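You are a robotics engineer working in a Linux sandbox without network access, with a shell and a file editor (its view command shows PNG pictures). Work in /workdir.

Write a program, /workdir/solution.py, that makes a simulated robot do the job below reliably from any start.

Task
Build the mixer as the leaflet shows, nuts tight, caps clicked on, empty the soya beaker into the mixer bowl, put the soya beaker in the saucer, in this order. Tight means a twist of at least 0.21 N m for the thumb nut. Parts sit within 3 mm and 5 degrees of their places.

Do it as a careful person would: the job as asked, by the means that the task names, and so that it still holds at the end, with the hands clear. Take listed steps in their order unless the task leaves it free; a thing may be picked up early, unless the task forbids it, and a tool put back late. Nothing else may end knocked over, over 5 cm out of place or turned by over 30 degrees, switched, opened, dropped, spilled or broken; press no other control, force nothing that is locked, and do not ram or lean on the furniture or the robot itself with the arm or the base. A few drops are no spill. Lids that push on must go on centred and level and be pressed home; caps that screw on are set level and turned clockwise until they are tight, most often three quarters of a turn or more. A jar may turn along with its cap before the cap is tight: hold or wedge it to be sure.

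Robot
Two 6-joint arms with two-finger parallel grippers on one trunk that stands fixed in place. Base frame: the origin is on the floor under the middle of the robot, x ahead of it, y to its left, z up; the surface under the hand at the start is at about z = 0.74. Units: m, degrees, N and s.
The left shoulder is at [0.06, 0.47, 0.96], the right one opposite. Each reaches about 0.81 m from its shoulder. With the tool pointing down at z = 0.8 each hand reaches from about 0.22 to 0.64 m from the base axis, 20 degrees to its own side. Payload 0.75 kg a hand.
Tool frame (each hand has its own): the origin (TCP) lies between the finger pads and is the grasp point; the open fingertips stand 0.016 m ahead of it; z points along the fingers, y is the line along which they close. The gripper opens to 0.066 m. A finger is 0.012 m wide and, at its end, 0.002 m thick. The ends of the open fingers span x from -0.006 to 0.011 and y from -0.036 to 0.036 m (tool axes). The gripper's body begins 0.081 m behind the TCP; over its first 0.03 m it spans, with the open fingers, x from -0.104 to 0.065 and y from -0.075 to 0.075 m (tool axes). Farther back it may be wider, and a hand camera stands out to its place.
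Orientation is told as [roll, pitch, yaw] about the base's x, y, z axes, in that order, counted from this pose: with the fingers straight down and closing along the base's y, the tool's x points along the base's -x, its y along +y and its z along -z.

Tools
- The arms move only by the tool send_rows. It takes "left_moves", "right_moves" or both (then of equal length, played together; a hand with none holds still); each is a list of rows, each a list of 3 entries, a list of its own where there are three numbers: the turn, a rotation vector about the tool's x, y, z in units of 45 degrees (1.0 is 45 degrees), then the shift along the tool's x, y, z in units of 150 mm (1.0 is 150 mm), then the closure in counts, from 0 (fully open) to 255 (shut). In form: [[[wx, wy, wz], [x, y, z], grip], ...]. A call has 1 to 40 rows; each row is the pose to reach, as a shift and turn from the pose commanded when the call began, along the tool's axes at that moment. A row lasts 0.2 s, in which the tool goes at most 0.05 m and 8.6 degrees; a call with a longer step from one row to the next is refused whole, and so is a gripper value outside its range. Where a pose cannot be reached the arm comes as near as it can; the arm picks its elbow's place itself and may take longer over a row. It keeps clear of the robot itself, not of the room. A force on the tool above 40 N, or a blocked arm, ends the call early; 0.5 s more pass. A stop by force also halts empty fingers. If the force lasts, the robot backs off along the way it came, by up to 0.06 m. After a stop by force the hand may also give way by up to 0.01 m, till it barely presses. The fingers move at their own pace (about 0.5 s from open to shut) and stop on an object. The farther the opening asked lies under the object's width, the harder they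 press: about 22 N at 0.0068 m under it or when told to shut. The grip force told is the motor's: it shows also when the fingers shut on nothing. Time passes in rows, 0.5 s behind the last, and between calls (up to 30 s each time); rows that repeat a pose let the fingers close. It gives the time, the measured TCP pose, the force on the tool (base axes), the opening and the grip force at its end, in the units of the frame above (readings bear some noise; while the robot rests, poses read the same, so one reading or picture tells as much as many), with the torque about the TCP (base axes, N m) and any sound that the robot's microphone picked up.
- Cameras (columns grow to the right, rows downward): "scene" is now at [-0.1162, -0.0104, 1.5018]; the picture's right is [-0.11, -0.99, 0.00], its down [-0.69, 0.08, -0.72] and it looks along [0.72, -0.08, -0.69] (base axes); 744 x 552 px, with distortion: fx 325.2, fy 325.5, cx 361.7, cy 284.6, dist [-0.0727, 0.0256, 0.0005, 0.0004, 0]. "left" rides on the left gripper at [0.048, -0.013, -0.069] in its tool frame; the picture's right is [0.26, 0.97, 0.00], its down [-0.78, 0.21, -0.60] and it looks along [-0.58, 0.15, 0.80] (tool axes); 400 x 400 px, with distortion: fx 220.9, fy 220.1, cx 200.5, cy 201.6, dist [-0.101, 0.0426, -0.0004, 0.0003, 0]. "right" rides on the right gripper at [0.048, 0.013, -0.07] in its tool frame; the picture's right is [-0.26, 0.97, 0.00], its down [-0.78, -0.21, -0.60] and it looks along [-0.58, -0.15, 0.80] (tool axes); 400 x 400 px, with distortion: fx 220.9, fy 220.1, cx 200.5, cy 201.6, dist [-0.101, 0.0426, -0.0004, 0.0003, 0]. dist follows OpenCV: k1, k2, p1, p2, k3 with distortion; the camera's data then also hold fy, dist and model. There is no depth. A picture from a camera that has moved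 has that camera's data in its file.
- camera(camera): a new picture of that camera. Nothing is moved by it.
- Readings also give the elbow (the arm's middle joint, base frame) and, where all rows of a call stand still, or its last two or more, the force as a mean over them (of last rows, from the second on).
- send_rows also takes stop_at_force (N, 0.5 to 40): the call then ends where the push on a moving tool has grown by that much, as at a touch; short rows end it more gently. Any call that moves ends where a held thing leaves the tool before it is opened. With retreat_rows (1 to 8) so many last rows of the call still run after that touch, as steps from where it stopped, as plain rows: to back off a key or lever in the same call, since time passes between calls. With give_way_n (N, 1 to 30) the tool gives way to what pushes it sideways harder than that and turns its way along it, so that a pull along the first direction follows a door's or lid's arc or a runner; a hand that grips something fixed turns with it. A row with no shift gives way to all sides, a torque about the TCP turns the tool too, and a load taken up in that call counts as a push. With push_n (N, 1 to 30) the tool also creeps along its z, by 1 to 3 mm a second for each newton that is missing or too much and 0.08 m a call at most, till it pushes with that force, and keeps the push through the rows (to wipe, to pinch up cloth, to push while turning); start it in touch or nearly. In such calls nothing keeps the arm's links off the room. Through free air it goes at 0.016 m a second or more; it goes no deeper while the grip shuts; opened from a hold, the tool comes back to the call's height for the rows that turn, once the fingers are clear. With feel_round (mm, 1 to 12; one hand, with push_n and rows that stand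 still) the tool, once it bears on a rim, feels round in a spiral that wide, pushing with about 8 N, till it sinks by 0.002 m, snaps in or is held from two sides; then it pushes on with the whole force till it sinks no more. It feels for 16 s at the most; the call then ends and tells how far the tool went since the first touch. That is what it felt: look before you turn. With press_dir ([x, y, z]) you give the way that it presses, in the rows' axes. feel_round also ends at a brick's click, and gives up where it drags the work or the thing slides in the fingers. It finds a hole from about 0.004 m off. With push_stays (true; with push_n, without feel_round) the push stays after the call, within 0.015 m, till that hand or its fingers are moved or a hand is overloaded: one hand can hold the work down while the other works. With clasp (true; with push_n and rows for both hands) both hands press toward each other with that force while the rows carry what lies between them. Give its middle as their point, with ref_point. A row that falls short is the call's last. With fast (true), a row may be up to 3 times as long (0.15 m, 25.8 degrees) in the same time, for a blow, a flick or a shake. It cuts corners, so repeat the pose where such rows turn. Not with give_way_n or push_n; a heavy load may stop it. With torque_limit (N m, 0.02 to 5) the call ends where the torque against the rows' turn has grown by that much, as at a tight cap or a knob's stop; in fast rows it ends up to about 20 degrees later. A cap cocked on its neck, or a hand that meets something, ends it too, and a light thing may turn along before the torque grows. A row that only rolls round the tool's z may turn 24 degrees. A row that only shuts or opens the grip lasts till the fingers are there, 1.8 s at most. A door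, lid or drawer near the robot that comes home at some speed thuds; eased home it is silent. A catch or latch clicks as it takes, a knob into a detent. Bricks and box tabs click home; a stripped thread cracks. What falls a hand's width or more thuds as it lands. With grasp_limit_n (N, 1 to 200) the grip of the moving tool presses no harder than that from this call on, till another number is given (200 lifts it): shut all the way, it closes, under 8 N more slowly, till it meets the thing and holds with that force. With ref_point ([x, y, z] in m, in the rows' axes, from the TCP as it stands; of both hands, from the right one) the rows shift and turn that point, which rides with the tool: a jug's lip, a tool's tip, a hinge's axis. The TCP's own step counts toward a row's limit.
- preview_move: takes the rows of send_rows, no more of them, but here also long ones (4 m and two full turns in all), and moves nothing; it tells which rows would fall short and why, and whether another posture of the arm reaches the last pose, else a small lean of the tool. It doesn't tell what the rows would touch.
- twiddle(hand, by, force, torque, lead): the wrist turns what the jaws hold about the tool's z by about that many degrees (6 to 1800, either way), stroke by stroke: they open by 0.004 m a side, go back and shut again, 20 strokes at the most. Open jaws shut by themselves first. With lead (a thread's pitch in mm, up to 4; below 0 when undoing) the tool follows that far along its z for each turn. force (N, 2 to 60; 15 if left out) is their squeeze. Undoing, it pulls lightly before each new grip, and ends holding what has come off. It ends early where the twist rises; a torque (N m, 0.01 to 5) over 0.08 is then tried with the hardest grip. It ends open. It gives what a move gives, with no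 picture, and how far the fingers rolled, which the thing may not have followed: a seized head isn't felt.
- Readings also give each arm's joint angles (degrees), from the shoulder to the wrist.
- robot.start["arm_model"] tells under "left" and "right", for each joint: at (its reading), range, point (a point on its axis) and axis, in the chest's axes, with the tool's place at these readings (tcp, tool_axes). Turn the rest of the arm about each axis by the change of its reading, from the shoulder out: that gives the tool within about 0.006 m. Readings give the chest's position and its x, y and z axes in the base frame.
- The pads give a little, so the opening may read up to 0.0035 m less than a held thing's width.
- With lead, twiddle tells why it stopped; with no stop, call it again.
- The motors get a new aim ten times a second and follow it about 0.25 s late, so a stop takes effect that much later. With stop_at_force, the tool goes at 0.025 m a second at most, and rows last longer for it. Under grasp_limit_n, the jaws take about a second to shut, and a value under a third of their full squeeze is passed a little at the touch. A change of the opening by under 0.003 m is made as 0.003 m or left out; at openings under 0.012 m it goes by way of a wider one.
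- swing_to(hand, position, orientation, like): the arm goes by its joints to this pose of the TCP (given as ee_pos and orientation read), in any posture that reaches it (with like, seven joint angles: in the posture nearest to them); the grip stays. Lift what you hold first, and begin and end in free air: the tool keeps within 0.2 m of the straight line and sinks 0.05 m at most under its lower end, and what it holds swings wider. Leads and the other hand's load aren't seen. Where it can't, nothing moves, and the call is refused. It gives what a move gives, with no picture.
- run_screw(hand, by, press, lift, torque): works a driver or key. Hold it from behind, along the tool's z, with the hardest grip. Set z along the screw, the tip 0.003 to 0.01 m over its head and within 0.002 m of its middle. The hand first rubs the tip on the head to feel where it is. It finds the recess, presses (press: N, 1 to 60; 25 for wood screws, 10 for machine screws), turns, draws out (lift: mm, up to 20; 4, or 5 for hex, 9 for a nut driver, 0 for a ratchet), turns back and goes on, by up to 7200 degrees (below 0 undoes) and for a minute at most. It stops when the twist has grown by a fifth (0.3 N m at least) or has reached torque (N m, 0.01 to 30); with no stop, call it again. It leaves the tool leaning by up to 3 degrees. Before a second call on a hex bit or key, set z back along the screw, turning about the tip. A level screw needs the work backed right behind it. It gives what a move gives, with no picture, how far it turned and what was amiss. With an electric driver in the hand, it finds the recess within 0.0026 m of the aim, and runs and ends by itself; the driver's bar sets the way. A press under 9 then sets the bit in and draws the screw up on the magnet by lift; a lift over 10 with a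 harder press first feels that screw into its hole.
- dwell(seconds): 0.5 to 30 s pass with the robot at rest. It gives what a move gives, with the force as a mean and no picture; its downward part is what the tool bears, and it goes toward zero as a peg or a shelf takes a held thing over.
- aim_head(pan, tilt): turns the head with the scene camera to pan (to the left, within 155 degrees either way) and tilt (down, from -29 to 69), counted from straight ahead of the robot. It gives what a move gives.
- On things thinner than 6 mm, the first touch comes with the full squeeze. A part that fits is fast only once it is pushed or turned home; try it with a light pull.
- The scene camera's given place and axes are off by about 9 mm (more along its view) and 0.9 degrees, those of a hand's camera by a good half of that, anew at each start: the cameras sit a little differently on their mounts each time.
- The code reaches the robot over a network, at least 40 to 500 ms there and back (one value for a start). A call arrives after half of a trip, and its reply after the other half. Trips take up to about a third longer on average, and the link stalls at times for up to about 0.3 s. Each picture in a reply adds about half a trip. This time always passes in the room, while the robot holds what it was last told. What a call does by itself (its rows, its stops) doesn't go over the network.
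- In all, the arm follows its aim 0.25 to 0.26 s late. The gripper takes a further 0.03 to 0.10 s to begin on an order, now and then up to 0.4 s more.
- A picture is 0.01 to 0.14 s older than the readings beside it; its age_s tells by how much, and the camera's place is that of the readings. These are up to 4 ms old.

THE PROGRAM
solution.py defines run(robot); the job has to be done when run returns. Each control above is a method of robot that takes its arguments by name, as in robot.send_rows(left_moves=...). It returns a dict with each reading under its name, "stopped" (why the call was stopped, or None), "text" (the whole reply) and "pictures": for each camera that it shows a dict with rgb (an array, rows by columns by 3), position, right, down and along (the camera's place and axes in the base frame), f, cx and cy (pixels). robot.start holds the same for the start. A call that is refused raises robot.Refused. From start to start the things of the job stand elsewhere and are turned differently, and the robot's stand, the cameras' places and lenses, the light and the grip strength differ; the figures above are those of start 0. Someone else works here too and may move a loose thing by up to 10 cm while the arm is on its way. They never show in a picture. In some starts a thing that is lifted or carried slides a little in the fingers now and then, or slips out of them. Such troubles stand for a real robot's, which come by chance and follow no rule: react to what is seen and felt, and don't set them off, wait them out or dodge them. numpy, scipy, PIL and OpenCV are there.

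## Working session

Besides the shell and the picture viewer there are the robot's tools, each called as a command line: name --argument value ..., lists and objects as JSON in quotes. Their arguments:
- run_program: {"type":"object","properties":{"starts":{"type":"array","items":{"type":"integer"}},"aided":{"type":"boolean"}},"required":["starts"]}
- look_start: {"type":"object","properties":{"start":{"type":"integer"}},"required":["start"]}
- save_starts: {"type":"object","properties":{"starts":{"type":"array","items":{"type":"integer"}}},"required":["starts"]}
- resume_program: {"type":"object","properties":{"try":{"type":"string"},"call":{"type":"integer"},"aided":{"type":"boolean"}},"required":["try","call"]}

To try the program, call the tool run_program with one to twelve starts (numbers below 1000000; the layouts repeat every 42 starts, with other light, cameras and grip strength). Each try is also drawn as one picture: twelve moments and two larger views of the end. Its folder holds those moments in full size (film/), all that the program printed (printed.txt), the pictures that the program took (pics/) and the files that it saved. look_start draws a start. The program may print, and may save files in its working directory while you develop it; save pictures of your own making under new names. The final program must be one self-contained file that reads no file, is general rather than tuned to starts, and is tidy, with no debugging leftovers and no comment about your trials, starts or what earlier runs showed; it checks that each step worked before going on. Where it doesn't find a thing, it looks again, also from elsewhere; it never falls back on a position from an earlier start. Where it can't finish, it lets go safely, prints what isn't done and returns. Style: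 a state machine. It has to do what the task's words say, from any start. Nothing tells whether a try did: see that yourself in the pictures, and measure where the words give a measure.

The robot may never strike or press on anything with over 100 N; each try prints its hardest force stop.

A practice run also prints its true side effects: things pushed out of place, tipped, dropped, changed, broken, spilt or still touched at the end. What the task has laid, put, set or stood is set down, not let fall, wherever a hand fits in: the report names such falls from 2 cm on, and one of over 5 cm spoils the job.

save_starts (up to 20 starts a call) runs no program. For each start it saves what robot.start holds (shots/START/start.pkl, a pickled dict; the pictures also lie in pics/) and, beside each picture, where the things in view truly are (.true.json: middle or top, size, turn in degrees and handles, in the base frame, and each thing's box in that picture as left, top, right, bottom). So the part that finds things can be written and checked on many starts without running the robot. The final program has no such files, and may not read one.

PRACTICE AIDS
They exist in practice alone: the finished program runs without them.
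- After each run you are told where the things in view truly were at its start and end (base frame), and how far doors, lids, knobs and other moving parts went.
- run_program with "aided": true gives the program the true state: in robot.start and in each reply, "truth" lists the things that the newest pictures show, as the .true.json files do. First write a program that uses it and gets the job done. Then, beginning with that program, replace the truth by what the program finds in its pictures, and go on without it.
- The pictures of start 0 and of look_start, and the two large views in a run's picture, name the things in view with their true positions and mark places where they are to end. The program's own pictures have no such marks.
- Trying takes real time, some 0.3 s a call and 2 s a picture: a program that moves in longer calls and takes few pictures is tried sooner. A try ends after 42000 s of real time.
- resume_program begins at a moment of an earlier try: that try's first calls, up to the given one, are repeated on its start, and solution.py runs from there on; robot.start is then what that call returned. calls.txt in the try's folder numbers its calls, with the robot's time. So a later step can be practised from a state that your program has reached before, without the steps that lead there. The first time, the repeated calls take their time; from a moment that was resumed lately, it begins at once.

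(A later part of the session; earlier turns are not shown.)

```bash
cd /workdir && cat src/d_parts.py src/h_world.py
```

```text
# ---------------------------------------------------------------------------
# The shapes of the hand and of the things of the job (millimetres)
# ---------------------------------------------------------------------------

POST_X, POST_TOP, PLATE_TOP, CRANK_PIN_X, HUB_WALL = 125, 137, 12, 70, 11.6
QUARTERS = [rot_z(k * np.pi / 2) for k in range(4)]


def add_fingers(shape, gap_mm):
    """Both fingers in the tool frame; only the edges near the tips are exact."""
    tip = [(9.0, 0, 16), (-0.9, 0, 16), (9.0, 1.7, 16), (-0.9, 1.7, 16)]
    waist = [(16.8, 4.9, -30), (-17.2, 4.5, -30), (18.1, 22.1, -30), (-13, 22.1, -30)]
    knuckle = [(x, y, z) for x, z in ((17.5, -34), (23, -39), (25, -47), (23, -56), (16, -66), (-8, -40))
               for y in (0.1 * (16 - z), 42)]
    root = [(x, y, z) for x, z in ((16, -28), (-16.5, -28), (-28, -56), (-28, -85), (16, -85))
            for y in (0.1 * (16 - z), 21)]
    for side in (1, -1):
        for points, material in ((tip + waist, "black"), (knuckle, None), (root, None)):
            shape.hull([(x, side * (y + gap_mm / 2), z) for x, y, z in points], material)
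    return shape


def finger_shape(gap):
    return add_fingers(Shape(0.5), gap / MM).finish()


@functools.cache
def hand_shape(gap_mm):
    """The fingers, and with some margin the camera, the gripper's body and the wrist."""
    shape = add_fingers(Shape(8.0), gap_mm)
    shape.box((30, 72), (-40, 40), (-110, -60), None)
    shape.box((-108, 70), (-80, 80), (-135, -76), None)
    shape.box((-55, 55), (-55, 55), (-240, -130), None)
    return shape.finish()


def stand_shape():
    shape = Shape(1.5).box((-145, 145), (-75, 75), (2.2, 12.5), "green", bevel=2.0)
    ring = [(62.7, 11.5), (62.7, 17.5), (58, 17.5), (53.5, 12.5), (0, 12.5)]
    shape.turned(ring, "green", creases=(1, 2, 3), solid=False)
    for x in (-POST_X, POST_X):
        shape.disc(3.9, PLATE_TOP, POST_TOP, "steel", chamfer=(1, 2), x=x)
    return shape.finish()


def bowl_shape():
    wall = [(0, 0), (55.5, 0), (69, 18), (77.7, 36), (83.2, 54), (88, 72.5), (0, 72.5)]
    shape = Shape(1.5).turned(wall, "steel", creases=(5,), hollow=True).hole(86.4, 72.5, "steel")
    shape.turned([(66, 16), (58.5, 6), (0, 6)], "steel", creases=(1,), solid=False)
    return shape.turned([(3.6, 6), (3.6, 16), (2.6, 20), (0, 20)], "steel", solid=False).finish()


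def paddle_shape():
    shape = Shape(0.8).disc(11, 0, 30.5, "white", chamfer=(1, 1))
    blade = np.array([(x, y, z) for y in (-1.45, 1.45) for x, z in ((5, 1), (49, 1), (57, 23.7), (5, 23.7))])
    for R in QUARTERS:
        shape.hull(blade @ R.T, "white")
    shape.disc(6, 30, 106, "steel", chamfer=(1, 1))
    shape.box((-4.1, 4.1), (-4.1, 4.1), (105.5, 122), "steel", creases=True)
    return shape.disc(3.3, 121.5, 133, "steel", chamfer=(1, 2)).finish()


def sleeve_shape():
    return Shape(1.0).disc(9.8, 0, 95, "black").hole(4.4, 95, "black").hole(4.4, 0, "black", -1).finish()


def bridge_shape():
    shape = Shape(1.0).box((-POST_X, POST_X), (-14, 14), (0, 10), "green")
    shape.disc(20.9, 0, 10, "green").hole(10.6, 10, "green")
    for x in (-POST_X, POST_X):
        shape.disc(14, 0, 10, "green", x=x).hole(4.5, 10, "green", x=x)
    return shape.finish()


def bush_shape():
    shape = Shape(0.7).disc(9.9, 0, 10.5, "white", bevel=1.0).disc(15, 10, 20, "white", bevel=0.7, creases=(2,))
    return shape.hole(6.4, 20, "white").hole(6.4, 0, "white", -1).finish()


def nut_shape():
    shape = Shape(0.7).disc(13.7, 0, 14, "brass", bevel=1.5)
    return shape.hole(4.1, 14, "brass").hole(4.1, 0, "brass", -1).finish()


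def crank_shape():
    shape = Shape(0.8).box((-12, 12), (-12, 12), (0, 12), "steel", creases=True, bevel=0.3)
    shape.box((11, 79), (-7.8, 7.8), (0, 11.7), "steel", creases=True, bevel=1.0)
    shape.disc(3.7, 11.5, 34, "steel", chamfer=(1, 2.5), x=CRANK_PIN_X)
    return shape.square_hole(4.5, 12, "steel").finish()


def cap_shape(radius, height, material):
    return Shape(0.6).disc(radius, 0, height, material, chamfer=(2, 2)).hole(3.4, 0, material, -1).finish()


def beaker_shape():
    return Shape(1.0).turned([(0, 0), (23.7, 0), (27.9, 85), (0, 85)], "orange", creases=(2,), hollow=True).finish()


def saucer_shape():
    a = np.linspace(0, np.pi / 2, 5)
    corner = np.vstack([np.column_stack([23.4 + r * np.cos(a), 23.4 + r * np.sin(a), z + 0 * a])
                        for r, z in ((21.3, 0), (24, 11.5))])
    return Shape(1.0).hull(np.vstack([corner @ R.T for R in QUARTERS]), "blue").finish()


def board_shape():
    return Shape(1.5).box((-105, 105), (-55, 55), (0.5, 8), "wood").finish()


def leaflet_shape():
    wedge = [(x, y, z) for x, z in ((-90, 0), (100, 0), (45, 266)) for y in (-200, 200)]
    return Shape(3.0).hull(wedge, "white").finish()


# ---------------------------------------------------------------------------
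# What is known of each kind of thing
# ---------------------------------------------------------------------------

# A place to pinch: the point and the closing line on the thing, the width there, how far ahead of the
# TCP the point is to lie, the leans of the tool about the closing line, and whether it will do only for
# shifting the thing about the table.
Pinch = namedtuple("Pinch", "point closing width depth leans rough", defaults=[False])
ALL_ROUND = range(0, 360, 15)
ANY_LEAN = (0, -15, 15, -30, 30, -38, 38, -45, 45, -53, 53)
ACROSS = (90, 270)


def pinches(point, width, depth, headings=ALL_ROUND, leans=ANY_LEAN, rough=False):
    return [Pinch(np.array(point) * MM, rot_z(h * DEG)[:, 0], width * MM, depth * MM, leans, rough) for h in headings]


def end_pinches(length, depth):
    """By the two ends, for a short thing that lies on its side."""
    return [Pinch(UP * length / 2 * MM, UP * side, length * MM, depth * MM, ANY_LEAN, True) for side in (1, -1)]


def rim_pinches():
    """One finger inside the bowl's slanting wall and one outside."""
    return [Pinch(R @ [83 * MM, 0, 57 * MM], R @ unit([18.5, 0, -5]) * side, 2 * MM, 6 * MM, (0, -20, 20, -35, 35))
            for R in (rot_z(h * DEG) for h in ALL_ROUND) for side in (1, -1)]


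class Kind:
    """period: the turn about its z after which it looks the same (0 if it is round)."""

    def __init__(self, shape, material, period, pinches=(), topples=False, vessel=False):
        self.shape, self.material, self.period = shape, material, period * DEG
        self.pinches, self.topples, self.vessel = pinches, topples, vessel

    def alike(self, T):
        """The poses in which it looks the same as at T."""
        return [T @ pose(rot_z(a)) for a in np.arange(0, 2 * np.pi - 0.01, self.period or 15 * DEG)]


KINDS = {
    "stand": Kind(stand_shape(), "green", 180),
    "board": Kind(board_shape(), "wood", 180),
    "saucer": Kind(saucer_shape(), "blue", 90),
    "beaker": Kind(beaker_shape(), "orange", 0, pinches((0, 0, 70), 54.5, 4, leans=ANY_LEAN + (-61, 61, -68, 68)), vessel=True),
    "bridge": Kind(bridge_shape(), "green", 180,
                   pinches((0, 0, 5), 42, 13, ACROSS + (75, 105, 255, 285, 62, 118, 242, 298), (0, -12, 12, -24, 24)) +
                   [pinch for y in (-15, 15) for pinch in pinches((0, y, 5), HUB_WALL, 13, ACROSS, ANY_LEAN[:5], True)]),
    "leaflet": Kind(leaflet_shape(), "white", 360),
    "bowl": Kind(bowl_shape(), "steel", 0, rim_pinches(), vessel=True),
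    "sleeve": Kind(sleeve_shape(), "black", 0, pinches((0, 0, 78), 19.6, 2) + pinches((0, 0, 62), 19.6, 2) +
                   pinches((0, 0, 62), 19.6, 11, ACROSS), True),
    "nut": Kind(nut_shape(), "brass", 0, pinches((0, 0, 7), 27.5, 12, leans=ANY_LEAN[:3]) +
                pinches((0, 0, 9), 27.5, 12, leans=ANY_LEAN[3:]) + end_pinches(14, 10), True),
    "crank cap": Kind(cap_shape(10.6, 38, "red"), "red", 0, pinches((0, 0, 24), 21.2, 10) + end_pinches(38, 11), True),
    "shaft cap": Kind(cap_shape(9, 16, "black"), "black", 0, pinches((0, 0, 9), 18, 11) + end_pinches(16, 11), True),
    "paddle": Kind(paddle_shape(), "white", 90, pinches((0, 0, 96), 12, 2)),
    "crank": Kind(crank_shape(), "steel", 360,
                  pinches((0, 0, 7), 24, 12, ACROSS) + pinches((24, 0, 7), 15.6, 12, ACROSS) +
                  pinches((CRANK_PIN_X, 0, 23), 7.4, 9, rough=True)),
    "bush": Kind(bush_shape(), "white", 0, pinches((0, 0, 15.5), 30, 12) + end_pinches(20, 10), True),
}
FOREARM = Shape(8.0).box((-38, 38), (-45, 45), (-300, 30), "black").finish()
PEG = Shape().disc(4.5, 0, 20, "wood").finish()
BARE_POST = Shape().disc(4, 0, POST_TOP, "steel").finish()
MIXER = (Shape().box((-145, 145), (-75, 75), (0, 13), "green").disc(88, 13, 87, "steel")
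         .box((-139, 139), (-15, 15), (13, 137), "green").box((-82, 82), (-15, 15), (137, 180), "steel").finish())
# ---------------------------------------------------------------------------
# The table and what stands on it
# ---------------------------------------------------------------------------

CELL = 4 * MM
CELLS = np.mgrid[0.14:0.92:CELL, -0.78:0.54:CELL].transpose(1, 2, 0)


def read_map(image, points):
    """The values of a map over CELLS at a table of points."""
    return sample(image.astype(np.float32), ((points[..., :2] - CELLS[0, 0]) / CELL)[..., ::-1])


class Obstacles:
    FAR = 0.03

    def __init__(self, bodies, wall):
        self.wall, self.clouds = wall, []
        for body in bodies:
            self.add(*body)

    def add(self, shape, T):
        self.clouds.append((apply(T, shape.centre), shape.radius, apply(T, shape.cloud)))

    def clearance(self, shape, T):
        """How near a shape at T comes to the table, the wall at its right or any of the things."""
        centre, back, low = apply(T, shape.centre), inv(T), apply(T, shape.corners).min(0)
        least = min(self.FAR, low[2] - TABLE_Z, low[1] - self.wall)
        for middle, radius, cloud in self.clouds:
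            if norm(middle - centre) < radius + shape.radius + least:
                least = shape.distance(apply(back, cloud), least)
        return least


class Relief:
    """A map of how high the obstacles reach, to try many poses of a shape at once."""

    def __init__(self, obstacles):
        heights = np.full(CELLS.shape[:2], TABLE_Z)
        heights[(CELLS[..., 0] < 0.2) | (CELLS[..., 1] < obstacles.wall)] = 1.0
        for _, _, cloud in obstacles.clouds:
            np.maximum.at(heights, self.cells(cloud), cloud[:, 2])
        self.heights = cv2.dilate(heights, cv2.getStructuringElement(cv2.MORPH_ELLIPSE, (5, 5)))

    @staticmethod
    def cells(points):
        return tuple(np.clip(np.round((points[..., k] - CELLS[0, 0, k]) / CELL).astype(int), 0, CELLS.shape[k] - 1)
                     for k in (0, 1))

    def headroom(self, shape, poses):
        rooms = []
        for some in np.array_split(poses, len(poses) // 200 + 1):
            points = shape.cloud[::2] @ some[:, :3, :3].transpose(0, 2, 1) + some[:, None, :3, 3]
            rooms.append((points[..., 2] - self.heights[self.cells(points)]).min(1))
        return np.concatenate(rooms)


class World:
    SUPPORTS = {"board": 8 * MM, "stand": PLATE_TOP * MM}

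    def __init__(self):
        self.estimator = Estimator()
        self.things = [Thing(self, name) for name in KINDS for _ in range(1 + (name in ("sleeve", "nut")))]
        self.table = np.array([[0.17, -0.74], [0.9, 0.47]])
        self.wall = -0.64
        self.pegs, self.reserved = [], []

    def all(self, name):
        return [thing for thing in self.things if thing.name == name]

    def __getitem__(self, name):
        return self.all(name)[0]

    def standing(self, *but):
        return [thing for thing in self.things if thing.known and not thing.held and thing not in but]

    def obstacles(self, *but, foresee=False):
        """With foresee, also the room that is kept for the mixer."""
        bodies = [(thing.shape, thing.pose) for thing in self.standing(*but)]
        return Obstacles(bodies + self.pegs + self.reserved * foresee, self.wall)

    def room_map(self, *but):
        """For each cell of the table, how far it is to the nearest thing or edge."""
        free = self.on_table(CELLS).astype(np.uint8)
        for _, _, cloud in self.obstacles(*but, foresee=True).clouds:
            outline = cv2.convexHull(np.round((cloud[:, 1::-1] - CELLS[0, 0, ::-1]) / CELL).astype(np.int32))
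            cv2.fillConvexPoly(free, outline, 0)
        return cv2.distanceTransform(free, cv2.DIST_L2, 5) * CELL

    def on_table(self, points, margin=0.0):
        return ((points[..., :2] > self.table[0] + margin) & (points[..., :2] < self.table[1] - margin)).all(-1)

    def floor_at(self, xy):
        """The height on which a thing would rest there."""
        for name, height in self.SUPPORTS.items():
            base = self[name]
            inside = np.abs(apply(inv(base.pose), np.r_[xy[:2], TABLE_Z])[:2]) < base.shape.corners.max(0)[:2]
            if base.known and inside.all():
                return TABLE_Z + height
        return TABLE_Z


def resting_pose(shape, R, xy, floor):
    """The pose in which a shape, turned by R, rests on the floor with its middle over xy."""
    return pose(R, np.r_[xy - (R @ shape.centre)[:2], floor - min(0, (shape.corners @ R[2]).min())])
```

```bash
cd /workdir && cat src/i_hand.py
```

```text
# ---------------------------------------------------------------------------
# The hands: looking, travelling, taking hold and letting go
# ---------------------------------------------------------------------------

PAD_X = 1.5 * MM
TIP = np.array([4, 0, 16]) * MM
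VIEWING_TURNS = [rot_z(yaw * DEG) @ rot_y(lean * DEG) @ rot_x(tip * DEG) @ TOOL_DOWN
                 for yaw in range(0, 360, 15) for lean in range(-45, 61, 15) for tip in (0, -20, 20)]


def backed(T, distance):
    return T @ pose(p=(0, 0, -distance))


# A way to take a thing: the tool's pose in the thing's frame as it is held, and as the fingers come in.
Grasp = namedtuple("Grasp", "held entry pinch lean")


def grasps(kind, T, rough=False):
    """The ways to pinch a thing that lies at T. Rough ones may also come in tipped to a side."""
    upright, back = T[:3, :3], inv(T)
    if not kind.period and abs(T[2, 2]) < 0.99:
        upright = upright @ rot_z(heading(T[2, :2]))
    for pinch in kind.pinches:
        y, point = upright @ pinch.closing, T[:3, 3] + upright @ pinch.point
        if pinch.rough <= rough and abs(y[2] - (pinch.closing[2] if abs(pinch.closing[2]) < 0.5 else 0)) < 0.12:
            down, pads = unit(y * y[2] - UP), pose(p=[-PAD_X, 0, -pinch.depth])
            for lean, tip in itertools.product(pinch.leans, (0, -11, 11) if pinch.rough else (0,)):
                z = down * np.cos(lean * DEG) + cross(y, down) * np.sin(lean * DEG)
                at = back @ pose(np.column_stack([cross(y, z), y, z]), point)
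                yield Grasp(at @ pads, at @ pose(rot_x(tip * DEG)) @ pads, pinch, np.hypot(lean, 4 * tip))


class Hand(Arm):
    def __init__(self, robot, world, side):
        super().__init__(robot, world.estimator, side)
        self.world, self.parked = world, True
        self.home = pose(TOOL_DOWN, [0.33, -0.42 * self.sign, 1.08])

    def wake(self):
        """Goes to its resting place and finds out how its camera is mounted."""
        self.swing(self.home)
        self.read(self.robot.dwell(seconds=1))
        self.camera = Camera(self)
        for gap in (0.066, 0.03, 0.066):
            self.set_grip(gap, 2)
            self.camera.calibrate()

    # Looking

    def look(self, *wanted, others=3):
        """Takes a picture and fits the wanted things in it, and the largest others. True if all wanted showed."""
        view = self.view = self.camera.shoot()
        sizes = {}
        for thing in self.world.things:
            if thing.known and thing not in wanted and not thing.held and thing.name != "leaflet":
                shown = view.pixels_of(apply(thing.pose, thing.shape.edges[::12, :3]))[1]
                sizes[thing] = shown.mean() * np.sqrt(thing.shape.radius) / norm(thing.middle - view.pose[:3, 3]) ** 2
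        largest = [thing for thing in sorted(sizes, key=sizes.get, reverse=True)[:others] if sizes[thing] > 0.3]
        self.seen = {thing: observe(view, thing, thing in wanted) for thing in [*largest, *wanted]}
        return all(self.seen[thing] for thing in wanted)

    def viewpoints(self, point, distance, sight=-UP, high=False):
        """Tool poses with their costs, best first, from which the camera sees a point, as nearly along sight
        as may be. High ones keep away from wherever a thing might stand."""
        ray = self.camera.local[:3, :3] @ unit([0, -0.15, 1])
        spot = self.camera.local[:3, 3] + ray * distance
        poses = np.array([pose(R, point - R @ spot) for R in VIEWING_TURNS])
        costs = self.strain(poses) + (np.arccos(np.minimum(poses[:, :3, :3] @ ray @ sight, 1)) / (30 * DEG)) ** 2
        costs += 0.1 * np.abs(self.readings_for(poses) - self.q).sum(1)
        if high:
            costs[(poses[:, 2, 3] < TABLE_Z + 0.19) | (poses[:, 0, 3] > 0.56)] = np.inf
        obstacles = self.world.obstacles()
        screens = [(thing.shape, inv(thing.pose)) for thing in self.world.standing()
                   if thing.shape.distance(apply(inv(thing.pose), [point]), 1.0) > 0]
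        for k in np.argsort(costs)[:np.isfinite(costs).sum()]:
            eye = apply(poses[k], self.camera.local[:3, 3])
            hidden = not high and any(shape.hides(apply(back, eye), apply(back, [point + unit(eye - point) * 0.015]),
                                                  4 * MM)[0] for shape, back in screens)
            if not hidden and self.clearance(obstacles, poses[k], self.OPENING) > 0.024:
                yield costs[k], poses[k]

    def peer(self, point, distance, sight=-UP, high=False, wanted=()):
        """Goes where the camera sees the point, and looks. Returns the view."""
        for _, T in itertools.islice(self.viewpoints(point, distance, sight, high), 15):
            if self.route(T):
                self.travel(T)
                if self.grip:
                    self.set_grip(self.OPENING)
                self.look(*wanted)
                return self.view
        raise NoViewpoint("the %s hand finds no place to look from" % self.side)

    def view_cost(self, T):
        """Grows as the camera sees the fingertips more from the side than from above."""
        sight = T[..., 2, :3] @ unit([-0.048, 0, 0.08])
        return (np.maximum(0, np.arccos(np.clip(-sight, -1, 1)) - 35 * DEG) / (25 * DEG)) ** 2

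    # Travelling

    def clearance(self, obstacles, T, gap=None, load=True):
        shape = hand_shape(round((self.gap if gap is None else gap) / MM))
        least = obstacles.clearance(shape, T)
        if T[0, 3] < 0.42 and T[2, 3] < 1.0:
            x, y, z = apply(self.chain(self.readings_for(T))[0], shape.cloud).T
            ahead_of_trunk = np.minimum(x - 0.178, np.hypot(x - 0.06, np.abs(y) - 0.47) - 0.195)
            least = min(least, np.maximum(ahead_of_trunk, z - 0.84).min())
        if T[2, 2] > -0.95 and T[2, 3] - T[2, 2] * self.HAND < TABLE_Z + 0.24:
            _, axes, points = self.chain(self.readings_for(T))
            forearm = pose(np.column_stack([cross(axes[1], axes[3]), axes[1], axes[3]]), points[3])
            least = min(least, obstacles.clearance(FOREARM, forearm))
        if self.held and load:
            least = min(least, obstacles.clearance(self.held.shape, T @ self.held.local))
        return least

    def keeps_clear(self, obstacles, path, margin):
        return all(self.clearance(obstacles, self.tool_at(q)) > margin for q in path)

    def way_up(self, obstacles, T, height):
        """Readings from T up to a height with room to spare; drawn back, in or off the wall if need be."""
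        margin = min(5 * MM, self.clearance(obstacles, T) - MM)
        inward = unit((self.shoulder - T[:3, 3]) * [1, 1, 0])
        for back, pull, aside in ((0, 0, 0), (0, 0.02, 0), (0, 0.05, 0), (0, 0, 0.03), (0.035, 0, 0), (0, 0.09, 0),
                                  (0.035, 0.05, 0), (0.02, 0, 0.06), (0, 0.15, 0)):
            foot = backed(T, back)
            top = pose(T[:3, :3], foot[:3, 3] + [0, aside, max(0, height - foot[2, 3])] + inward * pull)
            if self.solve(top, -2 * DEG) is not None and self.clearance(obstacles, top) > 0.022:
                legs = self.straight(foot, start=T), self.straight(top, start=foot)
                if all(legs) and self.keeps_clear(obstacles, legs[0] + legs[1], margin):
                    return [self.readings_for(T)] + legs[0] * (1 + bool(back)) + legs[1]
        return None

    def joint_ways(self, a, b):
        """Ways between two postures by the joints: the direct one, then some that swerve from the wall."""
        for swerve in np.outer([0, 10 * DEG, 20 * DEG], np.eye(6)[0]):
            corners, path = [a, a + swerve, b + swerve, b], []
            for p, q in zip(corners, corners[1:]):
                count = int(np.ceil(np.abs((q - p) * [0.6, 0.6, 0.5, 0.25, 0.25, 0.15]).max() / 0.02))
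                path += [p + (q - p) * (k + 1) / count for k in range(count)]
            yield path + [b]

    def level_ways(self, A, B):
        """Ways between two tool poses on which a vessel stays level, turning either way round."""
        gap = B[:3, :3] @ A[:3, :3].T
        yaw = np.arctan2(gap[1, 0] - gap[0, 1], gap[0, 0] + gap[1, 1])
        rest = rot_log(rot_z(-yaw) @ gap)
        for bulge, turn in itertools.product((0, 0.08, -0.08, 0.16, 0.24), (yaw, yaw - np.copysign(2 * np.pi, yaw))):
            shares = np.linspace(0, 1, 2 + int(max(norm((B - A)[:3, 3]) + 2 * abs(bulge), 0.2 * abs(turn)) / 0.02))
            poses = np.array([pose(rot_z(turn * s) @ rot_exp(rest * s) @ A[:3, :3], (A + (B - A) * s)[:3, 3]) for s in shares])
            poses[:, :2, 3] += unit(poses[:, :2, 3] - self.shoulder[:2]) * bulge * np.sin(np.pi * shares)[:, None]
            path = self.readings_for(poses)
            if ((path > self.LOWEST - 2 * DEG) & (path < self.HIGHEST + 2 * DEG)).all() and (
                    np.abs(np.diff(path, axis=0)).max() < 25 * DEG):
                yield list(path[1:])

    def route(self, goal):
        """Legs of readings that lead clear of everything to goal, or None."""
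        start, obstacles = self.pose, self.world.obstacles()
        gap = pose_gap(goal, start)
        if norm(gap[:3]) + 0.15 * norm(gap[3:]) < 0.09:
            path = self.straight(goal, 0.012)
            margin = min(8 * MM, self.clearance(obstacles, start) - MM, self.clearance(obstacles, goal) - MM)
            if path and self.keeps_clear(obstacles, path, margin):
                return [path]
        ends = []
        for height in np.arange(min(start[2, 3], goal[2, 3]), 1.16, 0.025):
            up = self.way_up(obstacles, start, height)
            down = up and self.way_up(obstacles, goal, height)
            if down:
                level = self.held and self.held.kind.vessel
                ways = self.level_ways(*map(self.tool_at, (up[-1], down[-1]))) if level else self.joint_ways(up[-1], down[-1])
                ends.append((up, ways, down))
                across = next(ways, None)
                if across and self.keeps_clear(obstacles, across, 0.02):
                    return [up[1:], across, down[-2::-1]]
        for up, ways, down in ends:
            for across in ways:
                if self.keeps_clear(obstacles, across, 0.018):
                    return [up[1:], across, down[-2::-1]]
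        return None

    def park(self):
        if not self.parked:
            self.travel(self.home)
            self.parked = True

    def travel(self, goal):
        """Goes clear of everything to goal. The other hand makes way first."""
        self.other.park()
        self.parked = False
        legs = self.route(goal) if self.solve(goal) is not None else None
        if legs is None:
            raise Setback("no clear way for the %s hand" % self.side)
        stride = 1 if self.held and self.held.name == "beaker" else 2
        self.follow([q for leg in legs for q in leg[stride - 1:-1:stride] + leg[-1:] * 2])
        self.check()

    def check(self):
        """Raises a setback if the last move was cut short or the load is gone."""
        if self.held and self.gap < self.held_gap - max(3 * MM, 0.2 * self.held_gap):
            thing, self.held = self.held, None
            thing.attach(self.estimator)
            thing.known = False
            raise Setback("the %s slipped out of the fingers" % thing.name)
        if self.stopped:
            raise Setback("the %s arm was stopped: %s" % (self.side, self.stopped))

    # Taking hold and letting go

    def access(self, T, pinch, around, everything):
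        """The opening, the way back and the least clearance with which the tool can come in to T, or None."""
        for extra in (20 * MM, 13 * MM, 8 * MM)[2 * (pinch.width == HUB_WALL * MM):]:
            opening = min(self.OPENING, pinch.width + extra)
            least = self.clearance(around, T, opening, False)
            if least < 0.8 * MM:
                continue
            for distance in (0.02, 0.04, 0.06, 0.08, 0.1):
                above = backed(T, distance)
                if self.solve(above) is None or self.clearance(around, above, opening, False) < 3 * MM:
                    break
                if distance > 0.03 and self.clearance(everything, above, opening, False) > min(12 * MM, extra / 2):
                    return opening, distance, least
        return None

    def take(self, thing, grasp):
        """Closes the fingers on the thing, and tells the filter where that leaves it in the hand."""
        pinch = self.pinch = grasp.pinch
        self.set_grip(0, 2)
        if abs(self.gap - pinch.width) > 4.5 * MM:
            self.set_grip(min(pinch.width + 12 * MM, self.OPENING), 2)
            thing.examined = False
            raise Setback("the fingers did not close on the %s as meant" % thing.name)
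        local, R = inv(self.pose) @ thing.pose, inv(grasp.held)[:3, :3]
        if not thing.kind.period and not pinch.closing[2]:
            R = rot_between(R[:, 2], local[:3, 2] * [1, 0, 1]) @ R
        point = apply(grasp.held, [PAD_X, 0, pinch.depth])
        A = np.eye(6)
        A[:3, 3:] = skew(R @ point)
        thing.reset(self, pose(R, apply(local, point) * [1, 0, 1] - R @ point),
                    A @ variances([1.5, 0.5, 1.5], [1.5, 2.5, 1.5]) @ A.T)
        self.held, self.held_gap = thing, self.gap

    def let_go(self):
        thing, self.held = self.held, None
        thing.attach(self.estimator)
        self.set_grip(min(self.pinch.width + (7 if self.pinch.width == HUB_WALL * MM else 12) * MM, self.OPENING), 2)

    def lift(self, height):
        """Goes straight up, drawing in toward the shoulder where the reach asks for it."""
        inward = unit((self.shoulder - self.pose[:3, 3]) * [1, 1, 0])
        goals = (nudged(self.pose, np.r_[UP + inward * share, 0, 0, 0] * height) for share in (0, 0.2, 0.5, 1))
        self.move(next((goal for goal in goals if self.straight(goal)), self.pose), 0.012)

    def withdraw(self, distance=0.035):
        """Draws the open fingers back along themselves."""
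        if self.straight(backed(self.pose, distance)):
            self.move(backed(self.pose, distance), 0.012)
        else:
            self.lift(distance)
```

```bash
cd /workdir && cat src/j_carry.py src/l_walk.py
```

```text
# ---------------------------------------------------------------------------
# Carrying: choosing a grasp that suits both ends of the way, picking up, setting down
# ---------------------------------------------------------------------------

Plan = namedtuple("Plan", "cost hand grasp opening back target")
LIFT = 0.035
HOVER = 4 * MM
HOPELESS = 25.0
SAUCER_FLOOR = 4.5 * MM


def carrying_costs(hand, ways, start, targets, rise, finesse, extra=None):
    """How awkward it is for the arm to go with each grasp (rows) from start to each target (columns).
    extra gives a further cost for the tool's poses at the targets."""
    at_start = start @ np.array([way.entry for way in ways])
    cost = (0.5 * hand.strain(at_start) + 0.1 * hand.strain(raised(at_start, LIFT)) + 0.3 * hand.view_cost(at_start) +
            [0.3 * (way.lean / 45) ** 2 + 0.5 * way.pinch.rough for way in ways])
    costs, some = np.full((len(ways), len(targets)), np.inf), np.isfinite(cost)
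    at_end = targets[None] @ np.array([way.held for way in ways])[some, None]
    roll = hand.readings_for(at_end)[..., 5] - hand.readings_for(at_start[some])[:, None, 5]
    costs[some] = cost[some, None] + 0.05 * np.abs(roll) + finesse * (
        0.5 * hand.strain(at_end) + 0.5 * hand.strain(raised(at_end, rise)) + hand.view_cost(at_end) +
        2 * (1 + at_end[..., 2, 2])) + (extra(at_end) if extra else 0)
    return costs


def exit_room(hand, around, T, pinch, rise):
    """How near the hand comes to other things as it comes down to T, opens and draws back."""
    opening = min(pinch.width + 8 * MM, hand.OPENING)
    poses = [raised(T, height) for height in (0, rise / 2, rise)] + [backed(T, 0.025)]
    return min(hand.clearance(around, P, opening, False) for P in poses)


def carries_level(hand, A, B):
    """Whether the hand can get from A to B, high over the table, without tipping what it holds."""
    def top(T, height, pull):
        return pose(T[:3, :3], np.r_[T[:2, 3] + unit(hand.shoulder[:2] - T[:2, 3]) * pull, height])

    return any(any(hand.level_ways(top(A, height, pull), top(B, height, pull)))
               for height in (0.98, 1.05) for pull in (0, 0.04))


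def plan_carry(hands, thing, start, targets, rise, extra=None, rough=False, foresee=False):
    """The best way to take the thing from start to one of the targets, coming down from rise above it."""
    world, targets, ways = thing.world, np.array(targets), list(grasps(thing.kind, start, rough))
    if not ways:
        return None
    costs = np.array([carrying_costs(hand, ways, start, targets, rise, 0.4 if rough else 1, extra) for hand in hands])
    around, near_start = world.obstacles(thing), world.obstacles(thing, foresee=foresee)
    everything = world.obstacles(thing, foresee=foresee)
    everything.add(thing.shape, start)
    entries, exits, best = {}, {}, None
    for h, i, j in zip(*np.unravel_index(np.argsort(costs, None)[:np.isfinite(costs).sum()], costs.shape)):
        hand, way, cost = hands[h], ways[i], costs[h, i, j]
        if best and cost > best.cost or len(exits) > 500:
            break
        if (h, i) not in entries:
            entries[h, i] = hand.access(start @ way.entry, way.pinch, near_start, everything)
        if entries[h, i]:
            end = targets[j] @ way.held
            key = h, way.pinch.width, np.round(end, 2).tobytes()
            if key not in exits:
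                exits[key] = exit_room(hand, around, end, way.pinch, rise)
            opening, back, least = entries[h, i]
            cost += 0.3 * (soft(least, 6 * MM, 0) + soft(exits[key], 6 * MM, 0) + soft(opening - way.pinch.width, 0.02, 0))
            if exits[key] > 0.3 * MM and (not best or cost < best.cost) and (
                    not thing.kind.vessel or carries_level(hand, start @ way.held, end)):
                best = Plan(cost, hand, way, opening, back, targets[j])
    return best


def free_spots(thing, R, room_map, shoulder, most):
    """Poses, with their costs, in which the thing may be put aside, turned by R."""
    shape, xy = thing.shape, CELLS[::3, ::3].reshape(-1, 2)
    footprint = (shape.cloud[::max(1, len(shape.cloud) // 60)] - shape.centre) @ R[:2].T
    room = read_map(room_map, xy[:, None] + footprint).min(1)
    reach = np.linalg.norm(xy - shoulder[:2], axis=1)
    costs = 0.5 * ((reach - 0.42) / 0.12) ** 2 + 2 * soft(room, 0.05, 0.012) ** 2 + soft(xy[:, 0], 0.32, 0.26)
    costs[(room < 0.012) | (xy[:, 0] < 0.27) | (reach > 0.72)] = np.inf
    for _ in range(most):
        k = costs.argmin()
        if np.isfinite(costs[k]):
            yield costs[k], resting_pose(shape, R, xy[k], TABLE_Z)
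            costs[np.linalg.norm(xy - xy[k], axis=1) < 0.06] = np.inf


def ways_to_rest(thing):
    """Upright, and on its side as well unless it stands upright now; in every heading that matters."""
    kind = thing.kind
    turns = [rot_z(yaw * DEG) for yaw in range(0, round(kind.period / DEG) or 1, 15)]
    if kind.topples and thing.pose[2, 2] < 0.5:
        turns += [rot_z(yaw * DEG) @ ON_ITS_SIDE for yaw in range(0, 360, 30)]
    return turns


def plan_staging(hands, thing, finisher, targets, rise, extra=None):
    """The best way to put the thing where it is handier for the finishing hand to take it on to the targets.
    The plan's cost is that of both ways."""
    room_map, targets, spots = thing.world.room_map(thing), np.array(targets), []
    for R in ways_to_rest(thing):
        ways = list(grasps(thing.kind, pose(R)))
        for cost, T in free_spots(thing, R, room_map, finisher.shoulder, 60 if not thing.kind.period and R[2, 2] > 0.9 else 8):
            onward = carrying_costs(finisher, ways, T, targets[::1 if extra else 1 + len(targets) // 12], rise, 1, extra).min()
            spots.append([cost + min(onward, HOPELESS - 5 * T[2, 2]), T, cost, False])
    for _ in range(12):
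        spots = sorted(spots, key=first)[:150]
        poses = [(T, spot) for spot in spots for T in thing.kind.alike(spot[1])]
        plan = spots and plan_carry(hands, thing, thing.pose, [T for T, _ in poses], LIFT,
                                    lambda _: np.array([spot[0] for _, spot in poses]), rough=True)
        if not plan:
            return None
        spot = next(spot for T, spot in poses if (T == plan.target).all())
        if spot[3]:
            break
        onward = plan_carry([finisher], thing, spot[1], targets, rise, extra, foresee=True)
        cost = spot[2] + (onward.cost if onward else HOPELESS - 5 * spot[1][2, 2])
        plan, worse = plan._replace(cost=plan.cost + cost - spot[0]), cost > spot[0] + 0.7
        spot[0], spot[3] = cost, True
        if not worse:
            break
    return plan


def take_hold(thing, plan):
    """Brings the fingers round the thing, looking at it twice on the way, and closes them."""
    hand, planned = plan.hand, thing.pose

    def goal(back):
        return backed(thing.pose @ plan.grasp.entry, back)

    def confirm():
        if not hand.look(thing, others=2) and not hand.look(thing, others=0):
            thing.known = False
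            raise Setback("the %s is not where it was seen" % thing.name)
        if norm(thing.pose[:3, 3] - planned[:3, 3]) > 12 * MM:
            raise Setback("the %s lies elsewhere than planned for" % thing.name)

    hand.set_grip(plan.opening)
    hand.travel(goal(plan.back))
    confirm()
    hand.settle(goal(plan.back), across=2.5 * MM, along=8 * MM, lean=3 * DEG, tries=2)
    hand.move(goal(0.018))
    hand.check()
    confirm()
    hand.settle(goal(0.018), across=1.2 * MM, along=5 * MM, lean=1.5 * DEG, tries=3)
    hand.move(goal(0), 0.01)
    hand.settle(goal(0), across=1.2 * MM, along=1.0 * MM, lean=1.5 * DEG, tries=3)
    hand.check()
    hand.take(thing, plan.grasp)


def pick_up(thing, plan):
    hand, world, start = plan.hand, thing.world, thing.pose
    take_hold(thing, plan)
    if thing.name == "sleeve" and start[2, 2] > 0.9 and start[2, 3] > TABLE_Z + 4 * MM:
        world.pegs.append((PEG, start))
    hand.lift(LIFT)
    hand.check()
    hand.look(thing, others=1)


def resting_tool_pose(thing, target, tool_axes):
    """The tool's pose, near the planned turn tool_axes, that holds the thing as it would rest at target."""
    R = target[:3, :3] if thing.kind.period else tool_axes @ thing.local[:3, :3]
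    R = rot_between(R[:, 2], target[:3, 2]) @ R
    return pose(R, apply(target, thing.shape.centre) - R @ thing.shape.centre) @ inv(thing.local)


def set_down(hand, target, tool_axes, support=None):
    """Lowers what the hand holds till it rests at target, lets go and draws back."""
    thing, around = hand.held, [support] if support else []
    local = inv(support.pose) @ target if support else target

    def goal(height):
        return raised(resting_tool_pose(thing, support.pose @ local if support else local, tool_axes), height)

    hand.travel(goal(LIFT))
    if not hand.look(*around, thing) and support and support.missed:
        support.known = False
        raise Setback("the %s is not where it was seen" % support.name)
    hand.move(goal(HOVER + 2 * MM), 0.01)
    hand.check()
    foot = apply(thing.local, thing.shape.centre)
    hand.settle(goal(0), foot, across=2 * MM, along=3 * MM, lean=1.5 * DEG, tries=3, hover=HOVER + 2 * MM)
    for _ in range(3):
        aim = min(apply(hand.pose, foot)[2], apply(goal(0), foot)[2]) - 6 * MM
        hand.dip(foot, apply(hand.pose, foot)[2] - aim)
        hand.check()
        if apply(hand.pose, foot)[2] > aim + 2.5 * MM:
            break
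    hand.relax()
    hand.let_go()
    thing.reset(thing.estimator, resting_pose(thing.shape, rot_between(thing.pose[:3, 2], target[:3, 2]) @ thing.pose[:3, :3],
                                              thing.middle[:2], TABLE_Z + SAUCER_FLOOR * bool(support)),
                variances([2.5, 2.5, 0.2 + bool(support)], [0.05, 0.05, 3]))
    hand.withdraw()
    thing.known = hand.look(thing)
    thing.examined = thing.known and target[2, 2] > 0.9


def easiest_target(hand, targets, support):
    """Of the poses in which the held thing may be set on a support, the one that suits the arm best, and the tool's axes."""
    obstacles = hand.world.obstacles(support)
    tools = np.array(targets) @ inv(hand.held.local)
    costs = hand.strain(tools) + hand.strain(raised(tools, LIFT)) + hand.view_cost(tools)
    for k in np.argsort(costs)[:np.isfinite(costs).sum()]:
        if exit_room(hand, obstacles, tools[k], hand.pinch, LIFT) > 0 and hand.route(raised(tools[k], LIFT)):
            return targets[k], tools[k][:3, :3]
    raise NoWay("the %s can't be set down as it is held" % hand.held.name)


def put_aside(hand):
    """Sets what the hand holds on a free spot, the same way up as it is held."""
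    thing, world = hand.held, hand.world
    room_map, obstacles, options = world.room_map(), world.obstacles(), []
    axis = thing.pose[:3, 2]
    level = UP if axis[2] > 0.7 or not thing.kind.topples else -UP if axis[2] < -0.7 else axis * [1, 1, 0]
    for yaw in range(0, 360, 20):
        R = rot_z(yaw * DEG) @ rot_between(axis, level) @ thing.pose[:3, :3]
        for cost, target in free_spots(thing, R, room_map, hand.shoulder, 12):
            T = target @ inv(thing.local)
            options.append((cost + hand.strain(T) + hand.strain(raised(T, LIFT)), target, T))
    for cost, target, T in sorted(options, key=first)[:60]:
        if cost < np.inf and exit_room(hand, obstacles, T, hand.pinch, LIFT) > 0 and hand.route(raised(T, LIFT)):
            return set_down(hand, target, T[:3, :3])
    raise Setback("there is no free spot for the %s" % thing.name)
# ---------------------------------------------------------------------------
# Walking the stand, by its posts, to where the right hand can work on it from straight above
# ---------------------------------------------------------------------------

# The stand is heavy, but a pull across one post swings it easily about the other. A swing is told by the
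# pulled post's end (1 or -1), the turn, and the stand's places (x, y, heading) on the way.
Swing = namedtuple("Swing", "end turn places")
POST = POST_X * MM
PLATE = np.array([0.145, 0.075])
SWINGS = np.array([(end, sense * turn * DEG) for end in (1, -1) for sense in (1, -1) for turn in (6, 11, 17, 24, 32, 41)])


def along(angles):
    return np.stack([np.cos(angles), np.sin(angles)], -1)


def place_of(T):
    return np.r_[T[:2, 3], heading(T[:, 0])]


def pose_at(place):
    return pose(rot_z(place[2]), np.r_[place[:2], TABLE_Z])


def post_at(places, end):
    return places[..., :2] + POST * along(places[..., 2]) * np.asarray(end)[..., None]


def swung(place, end, turn):
    turned = place[2] + np.asarray(turn)
    return np.concatenate([post_at(place, -end) + POST * along(turned) * np.asarray(end)[..., None], turned[..., None]], -1)


def plate_distances(places, points):
    """How far the points lie outside the stand's plate, for each of its places."""
    off, axis = points - places[..., None, :2], along(places[..., None, 2])
    beyond = np.abs(np.stack([(off * axis).sum(-1), (off * axis[..., ::-1] * [-1, 1]).sum(-1)], -1)) - PLATE
    return np.linalg.norm(np.maximum(beyond, 0), axis=-1)


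def unhandiness(places, left, right):
    """How badly places suit the work: both posts are for the right hand, the middle for the left as well."""
    posts = post_at(places[..., None, :], [1, -1])
    reach = np.linalg.norm(posts - right.shoulder[:2], axis=-1)
    across = np.linalg.norm(places[..., :2] - left.shoulder[:2], axis=-1)
    excess = [(reach - 0.515) / 0.03, (reach - 0.54) / 0.008, (0.31 - posts[..., 0]) / 0.02, (across[..., None] - 0.68) / 0.04]
    return sum((np.maximum(term, 0) ** 2).sum(-1) for term in excess)


def pull_costs(hand, places, end):
    """How awkward it is to pull a post at these places; an arm reaches less far for a pull along itself."""
    posts = post_at(places, end)
    off = posts - hand.shoulder[:2]
    radial = np.abs((unit(off) * along(places[..., 2] + np.pi / 2)).sum(-1))
    beyond = np.linalg.norm(off, axis=-1) - (0.72 - 0.07 * soft(radial, 0.5, 1))
    return np.where((beyond < 0) & (posts[..., 0] > 0.27), soft(beyond, -0.06, 0), np.inf)


def plan_walks(hands, stand):
    """Walks, best first, as their cost, their swings and the things that have to make way."""
    world, start = stand.world, place_of(stand.pose)
    things, outlines = [thing for thing in world.standing(stand) if thing.loose], []
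    for thing in things:
        points = apply(thing.pose, thing.shape.cloud)
        points = points[points[:, 2] < TABLE_Z + 0.14, :2]
        outlines.append(points[np.unique(np.round(points / 0.02), axis=0, return_index=True)[1]].astype(np.float32))
    bother = np.array([{"bridge": 3, "bowl": 4}.get(thing.name, 1.5) if thing.kind.pinches else 1e3 for thing in things])
    bother += 2 * np.array([thing.stuck for thing in things])
    beam, taken = [(0.0, start, [], np.zeros(len(things), bool))], set()
    walks, (end, turn) = [(unhandiness(start, *hands), [], beam[0][3])], SWINGS.T
    margins = np.array([np.clip(plate_distances(start, outline).min() - 2 * MM, MM, 0.02) for outline in outlines])
    for _ in range(8):
        steps = []
        for spent, place, swings, hit in beam:
            places = np.stack([swung(place, end, turn * share) for share in (0, 0.25, 0.5, 0.75, 1)], 1)
            cost = spent + 1 + 0.5 * np.abs(turn) + np.min([pull_costs(hand, places, end[:, None]).max(1) for hand in hands], 0)
            corners = places[:, -1, 0] - np.abs(along(places[:, -1, 2])) @ PLATE
            ranks = cost + 2 * np.log1p(unhandiness(places[:, -1], *hands))
            steps += [[ranks[k], cost[k], hit, swings + [Swing(end[k], turn[k], places[k])]]
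                      for k in np.flatnonzero(np.isfinite(cost) & (corners > world.table[0, 0] + 0.01))]
        swept = np.array([step[3][-1].places[1:] for step in steps], np.float32).reshape(-1, 4, 3)
        room = np.array([plate_distances(swept, outline).min((1, 2)) for outline in outlines]).T
        for step, hit in zip(steps, room < margins):
            step[2] = step[2] | hit
            step[0] += step[2] @ bother
        beam = []
        for rank, spent, hit, swings in sorted(steps, key=first):
            place = swings[-1].places[-1]
            walks.append((spent + hit @ bother + unhandiness(place, *hands), swings, hit))
            cell = tuple(np.round(place / [0.015, 0.015, 0.1]))
            if rank < 1e3 and cell not in taken and len(beam) < 200:
                taken.add(cell)
                beam.append((spent, place, swings, hit))
        if not beam or min(beam, key=first)[0] > min(walks, key=first)[0]:
            break
    return [(cost, swings, list(itertools.compress(things, hit)))
            for cost, swings, hit in sorted(walks, key=first)[:400] if cost < 1e3]


def plan_pull(hands, stand, swing, *gone):
    """The hand and the tool's first pose for a swing, with the post crossing a finger that pushes it; or None."""
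    obstacles, options = stand.world.obstacles(stand, *gone), []
    obstacles.add(BARE_POST, pose(p=np.r_[post_at(swing.places[0], -swing.end), TABLE_Z]))
    posts = post_at(swing.places, swing.end)
    for skew_angle, side, lean, height in itertools.product(range(-45, 46, 15), (0, 180), (30, 45, 58, -30, -45, -58), (0.06, 0.085)):
        R = rot_z(swing.places[2, 2] + (side + skew_angle) * DEG) @ rot_y(lean * DEG) @ TOOL_DOWN
        poses = [pose(R, np.r_[post, TABLE_Z + height] - R @ [PAD_X, 0, -2 * MM]) for post in posts]
        poses = np.array([backed(poses[0], 0.05)] + poses)
        for hand in hands:
            cost = hand.strain(poses).max() + 0.3 * hand.view_cost(poses[1]) + (skew_angle / 40) ** 2 + 10 * height
            options.append((cost, hand, poses))
    for cost, hand, poses in sorted(options, key=first):
        if cost < 12 and all(hand.clearance(obstacles, T, 0.034) > 0.012 for T in poses):
            return hand, poses[1]
    return None


def pull(hand, stand, swing, grasp):
    """Takes the post and draws it round the other one, pushing harder only as long as it lags."""
    local = inv(stand.pose) @ grasp
    hand.set_grip(0.034)
    for back in (0.05, 0.025):
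        (hand.travel if back > 0.03 else hand.move)(backed(stand.pose @ local, back))
        if not hand.look(stand) and not hand.look(stand):
            raise Setback("the stand is not where it was seen")
    hand.move(stand.pose @ local, 0.01)
    hand.settle(stand.pose @ local, across=2 * MM, along=3 * MM, lean=2 * DEG, tries=2)
    hand.check()
    hand.set_grip(0, 2)
    try:
        if not 3 * MM < hand.gap < 12 * MM:
            raise Setback("the fingers did not close on the post")
        start, place, sense = hand.pose, place_of(stand.pose), np.sign(swing.turn)
        spoke, force, turned, stops = 2 * POST * swing.end * along(place[2]), 0.0, 0.0, 0
        for _ in range(8 + int(abs(swing.turn) / (2 * DEG))):
            aim = sense * min(abs(swing.turn), sense * turned + 4.5 * DEG)
            shift, ahead = rot_z(aim)[:2, :2] @ spoke - spoke, np.r_[along(heading(spoke) + aim + sense * np.pi / 2), 0]
            hand.bear(hand.readings_for(nudged(start, np.r_[shift, 0, 0, 0, 0])), force * ahead, np.zeros(3))
            turned = wrap(heading(spoke + (hand.pose - start)[:2, 3]) - heading(spoke))
            force = 0.0 if hand.stopped else np.clip(force + 45 * sense * (aim - turned), 0, 26)
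            stops += bool(hand.stopped)
            if sense * (swing.turn - turned) < DEG or stops > 1 or hand.gap < 3 * MM:
                break
        hand.relax(3)
        place = swung(place, swing.end, wrap(heading(spoke + (hand.pose - start)[:2, 3]) - heading(spoke)))
        A = np.eye(6)
        A[:3, 3:] = skew(np.r_[along(place[2]) * POST * swing.end, 0])
        stand.reset(stand.estimator, pose_at(place), A @ variances([5, 5, 0.2], [0.05, 0.05, 1.5 + 5 * abs(turned)]) @ A.T)
    finally:
        hand.set_grip(0.04, 2)
        hand.withdraw(0.05)
```

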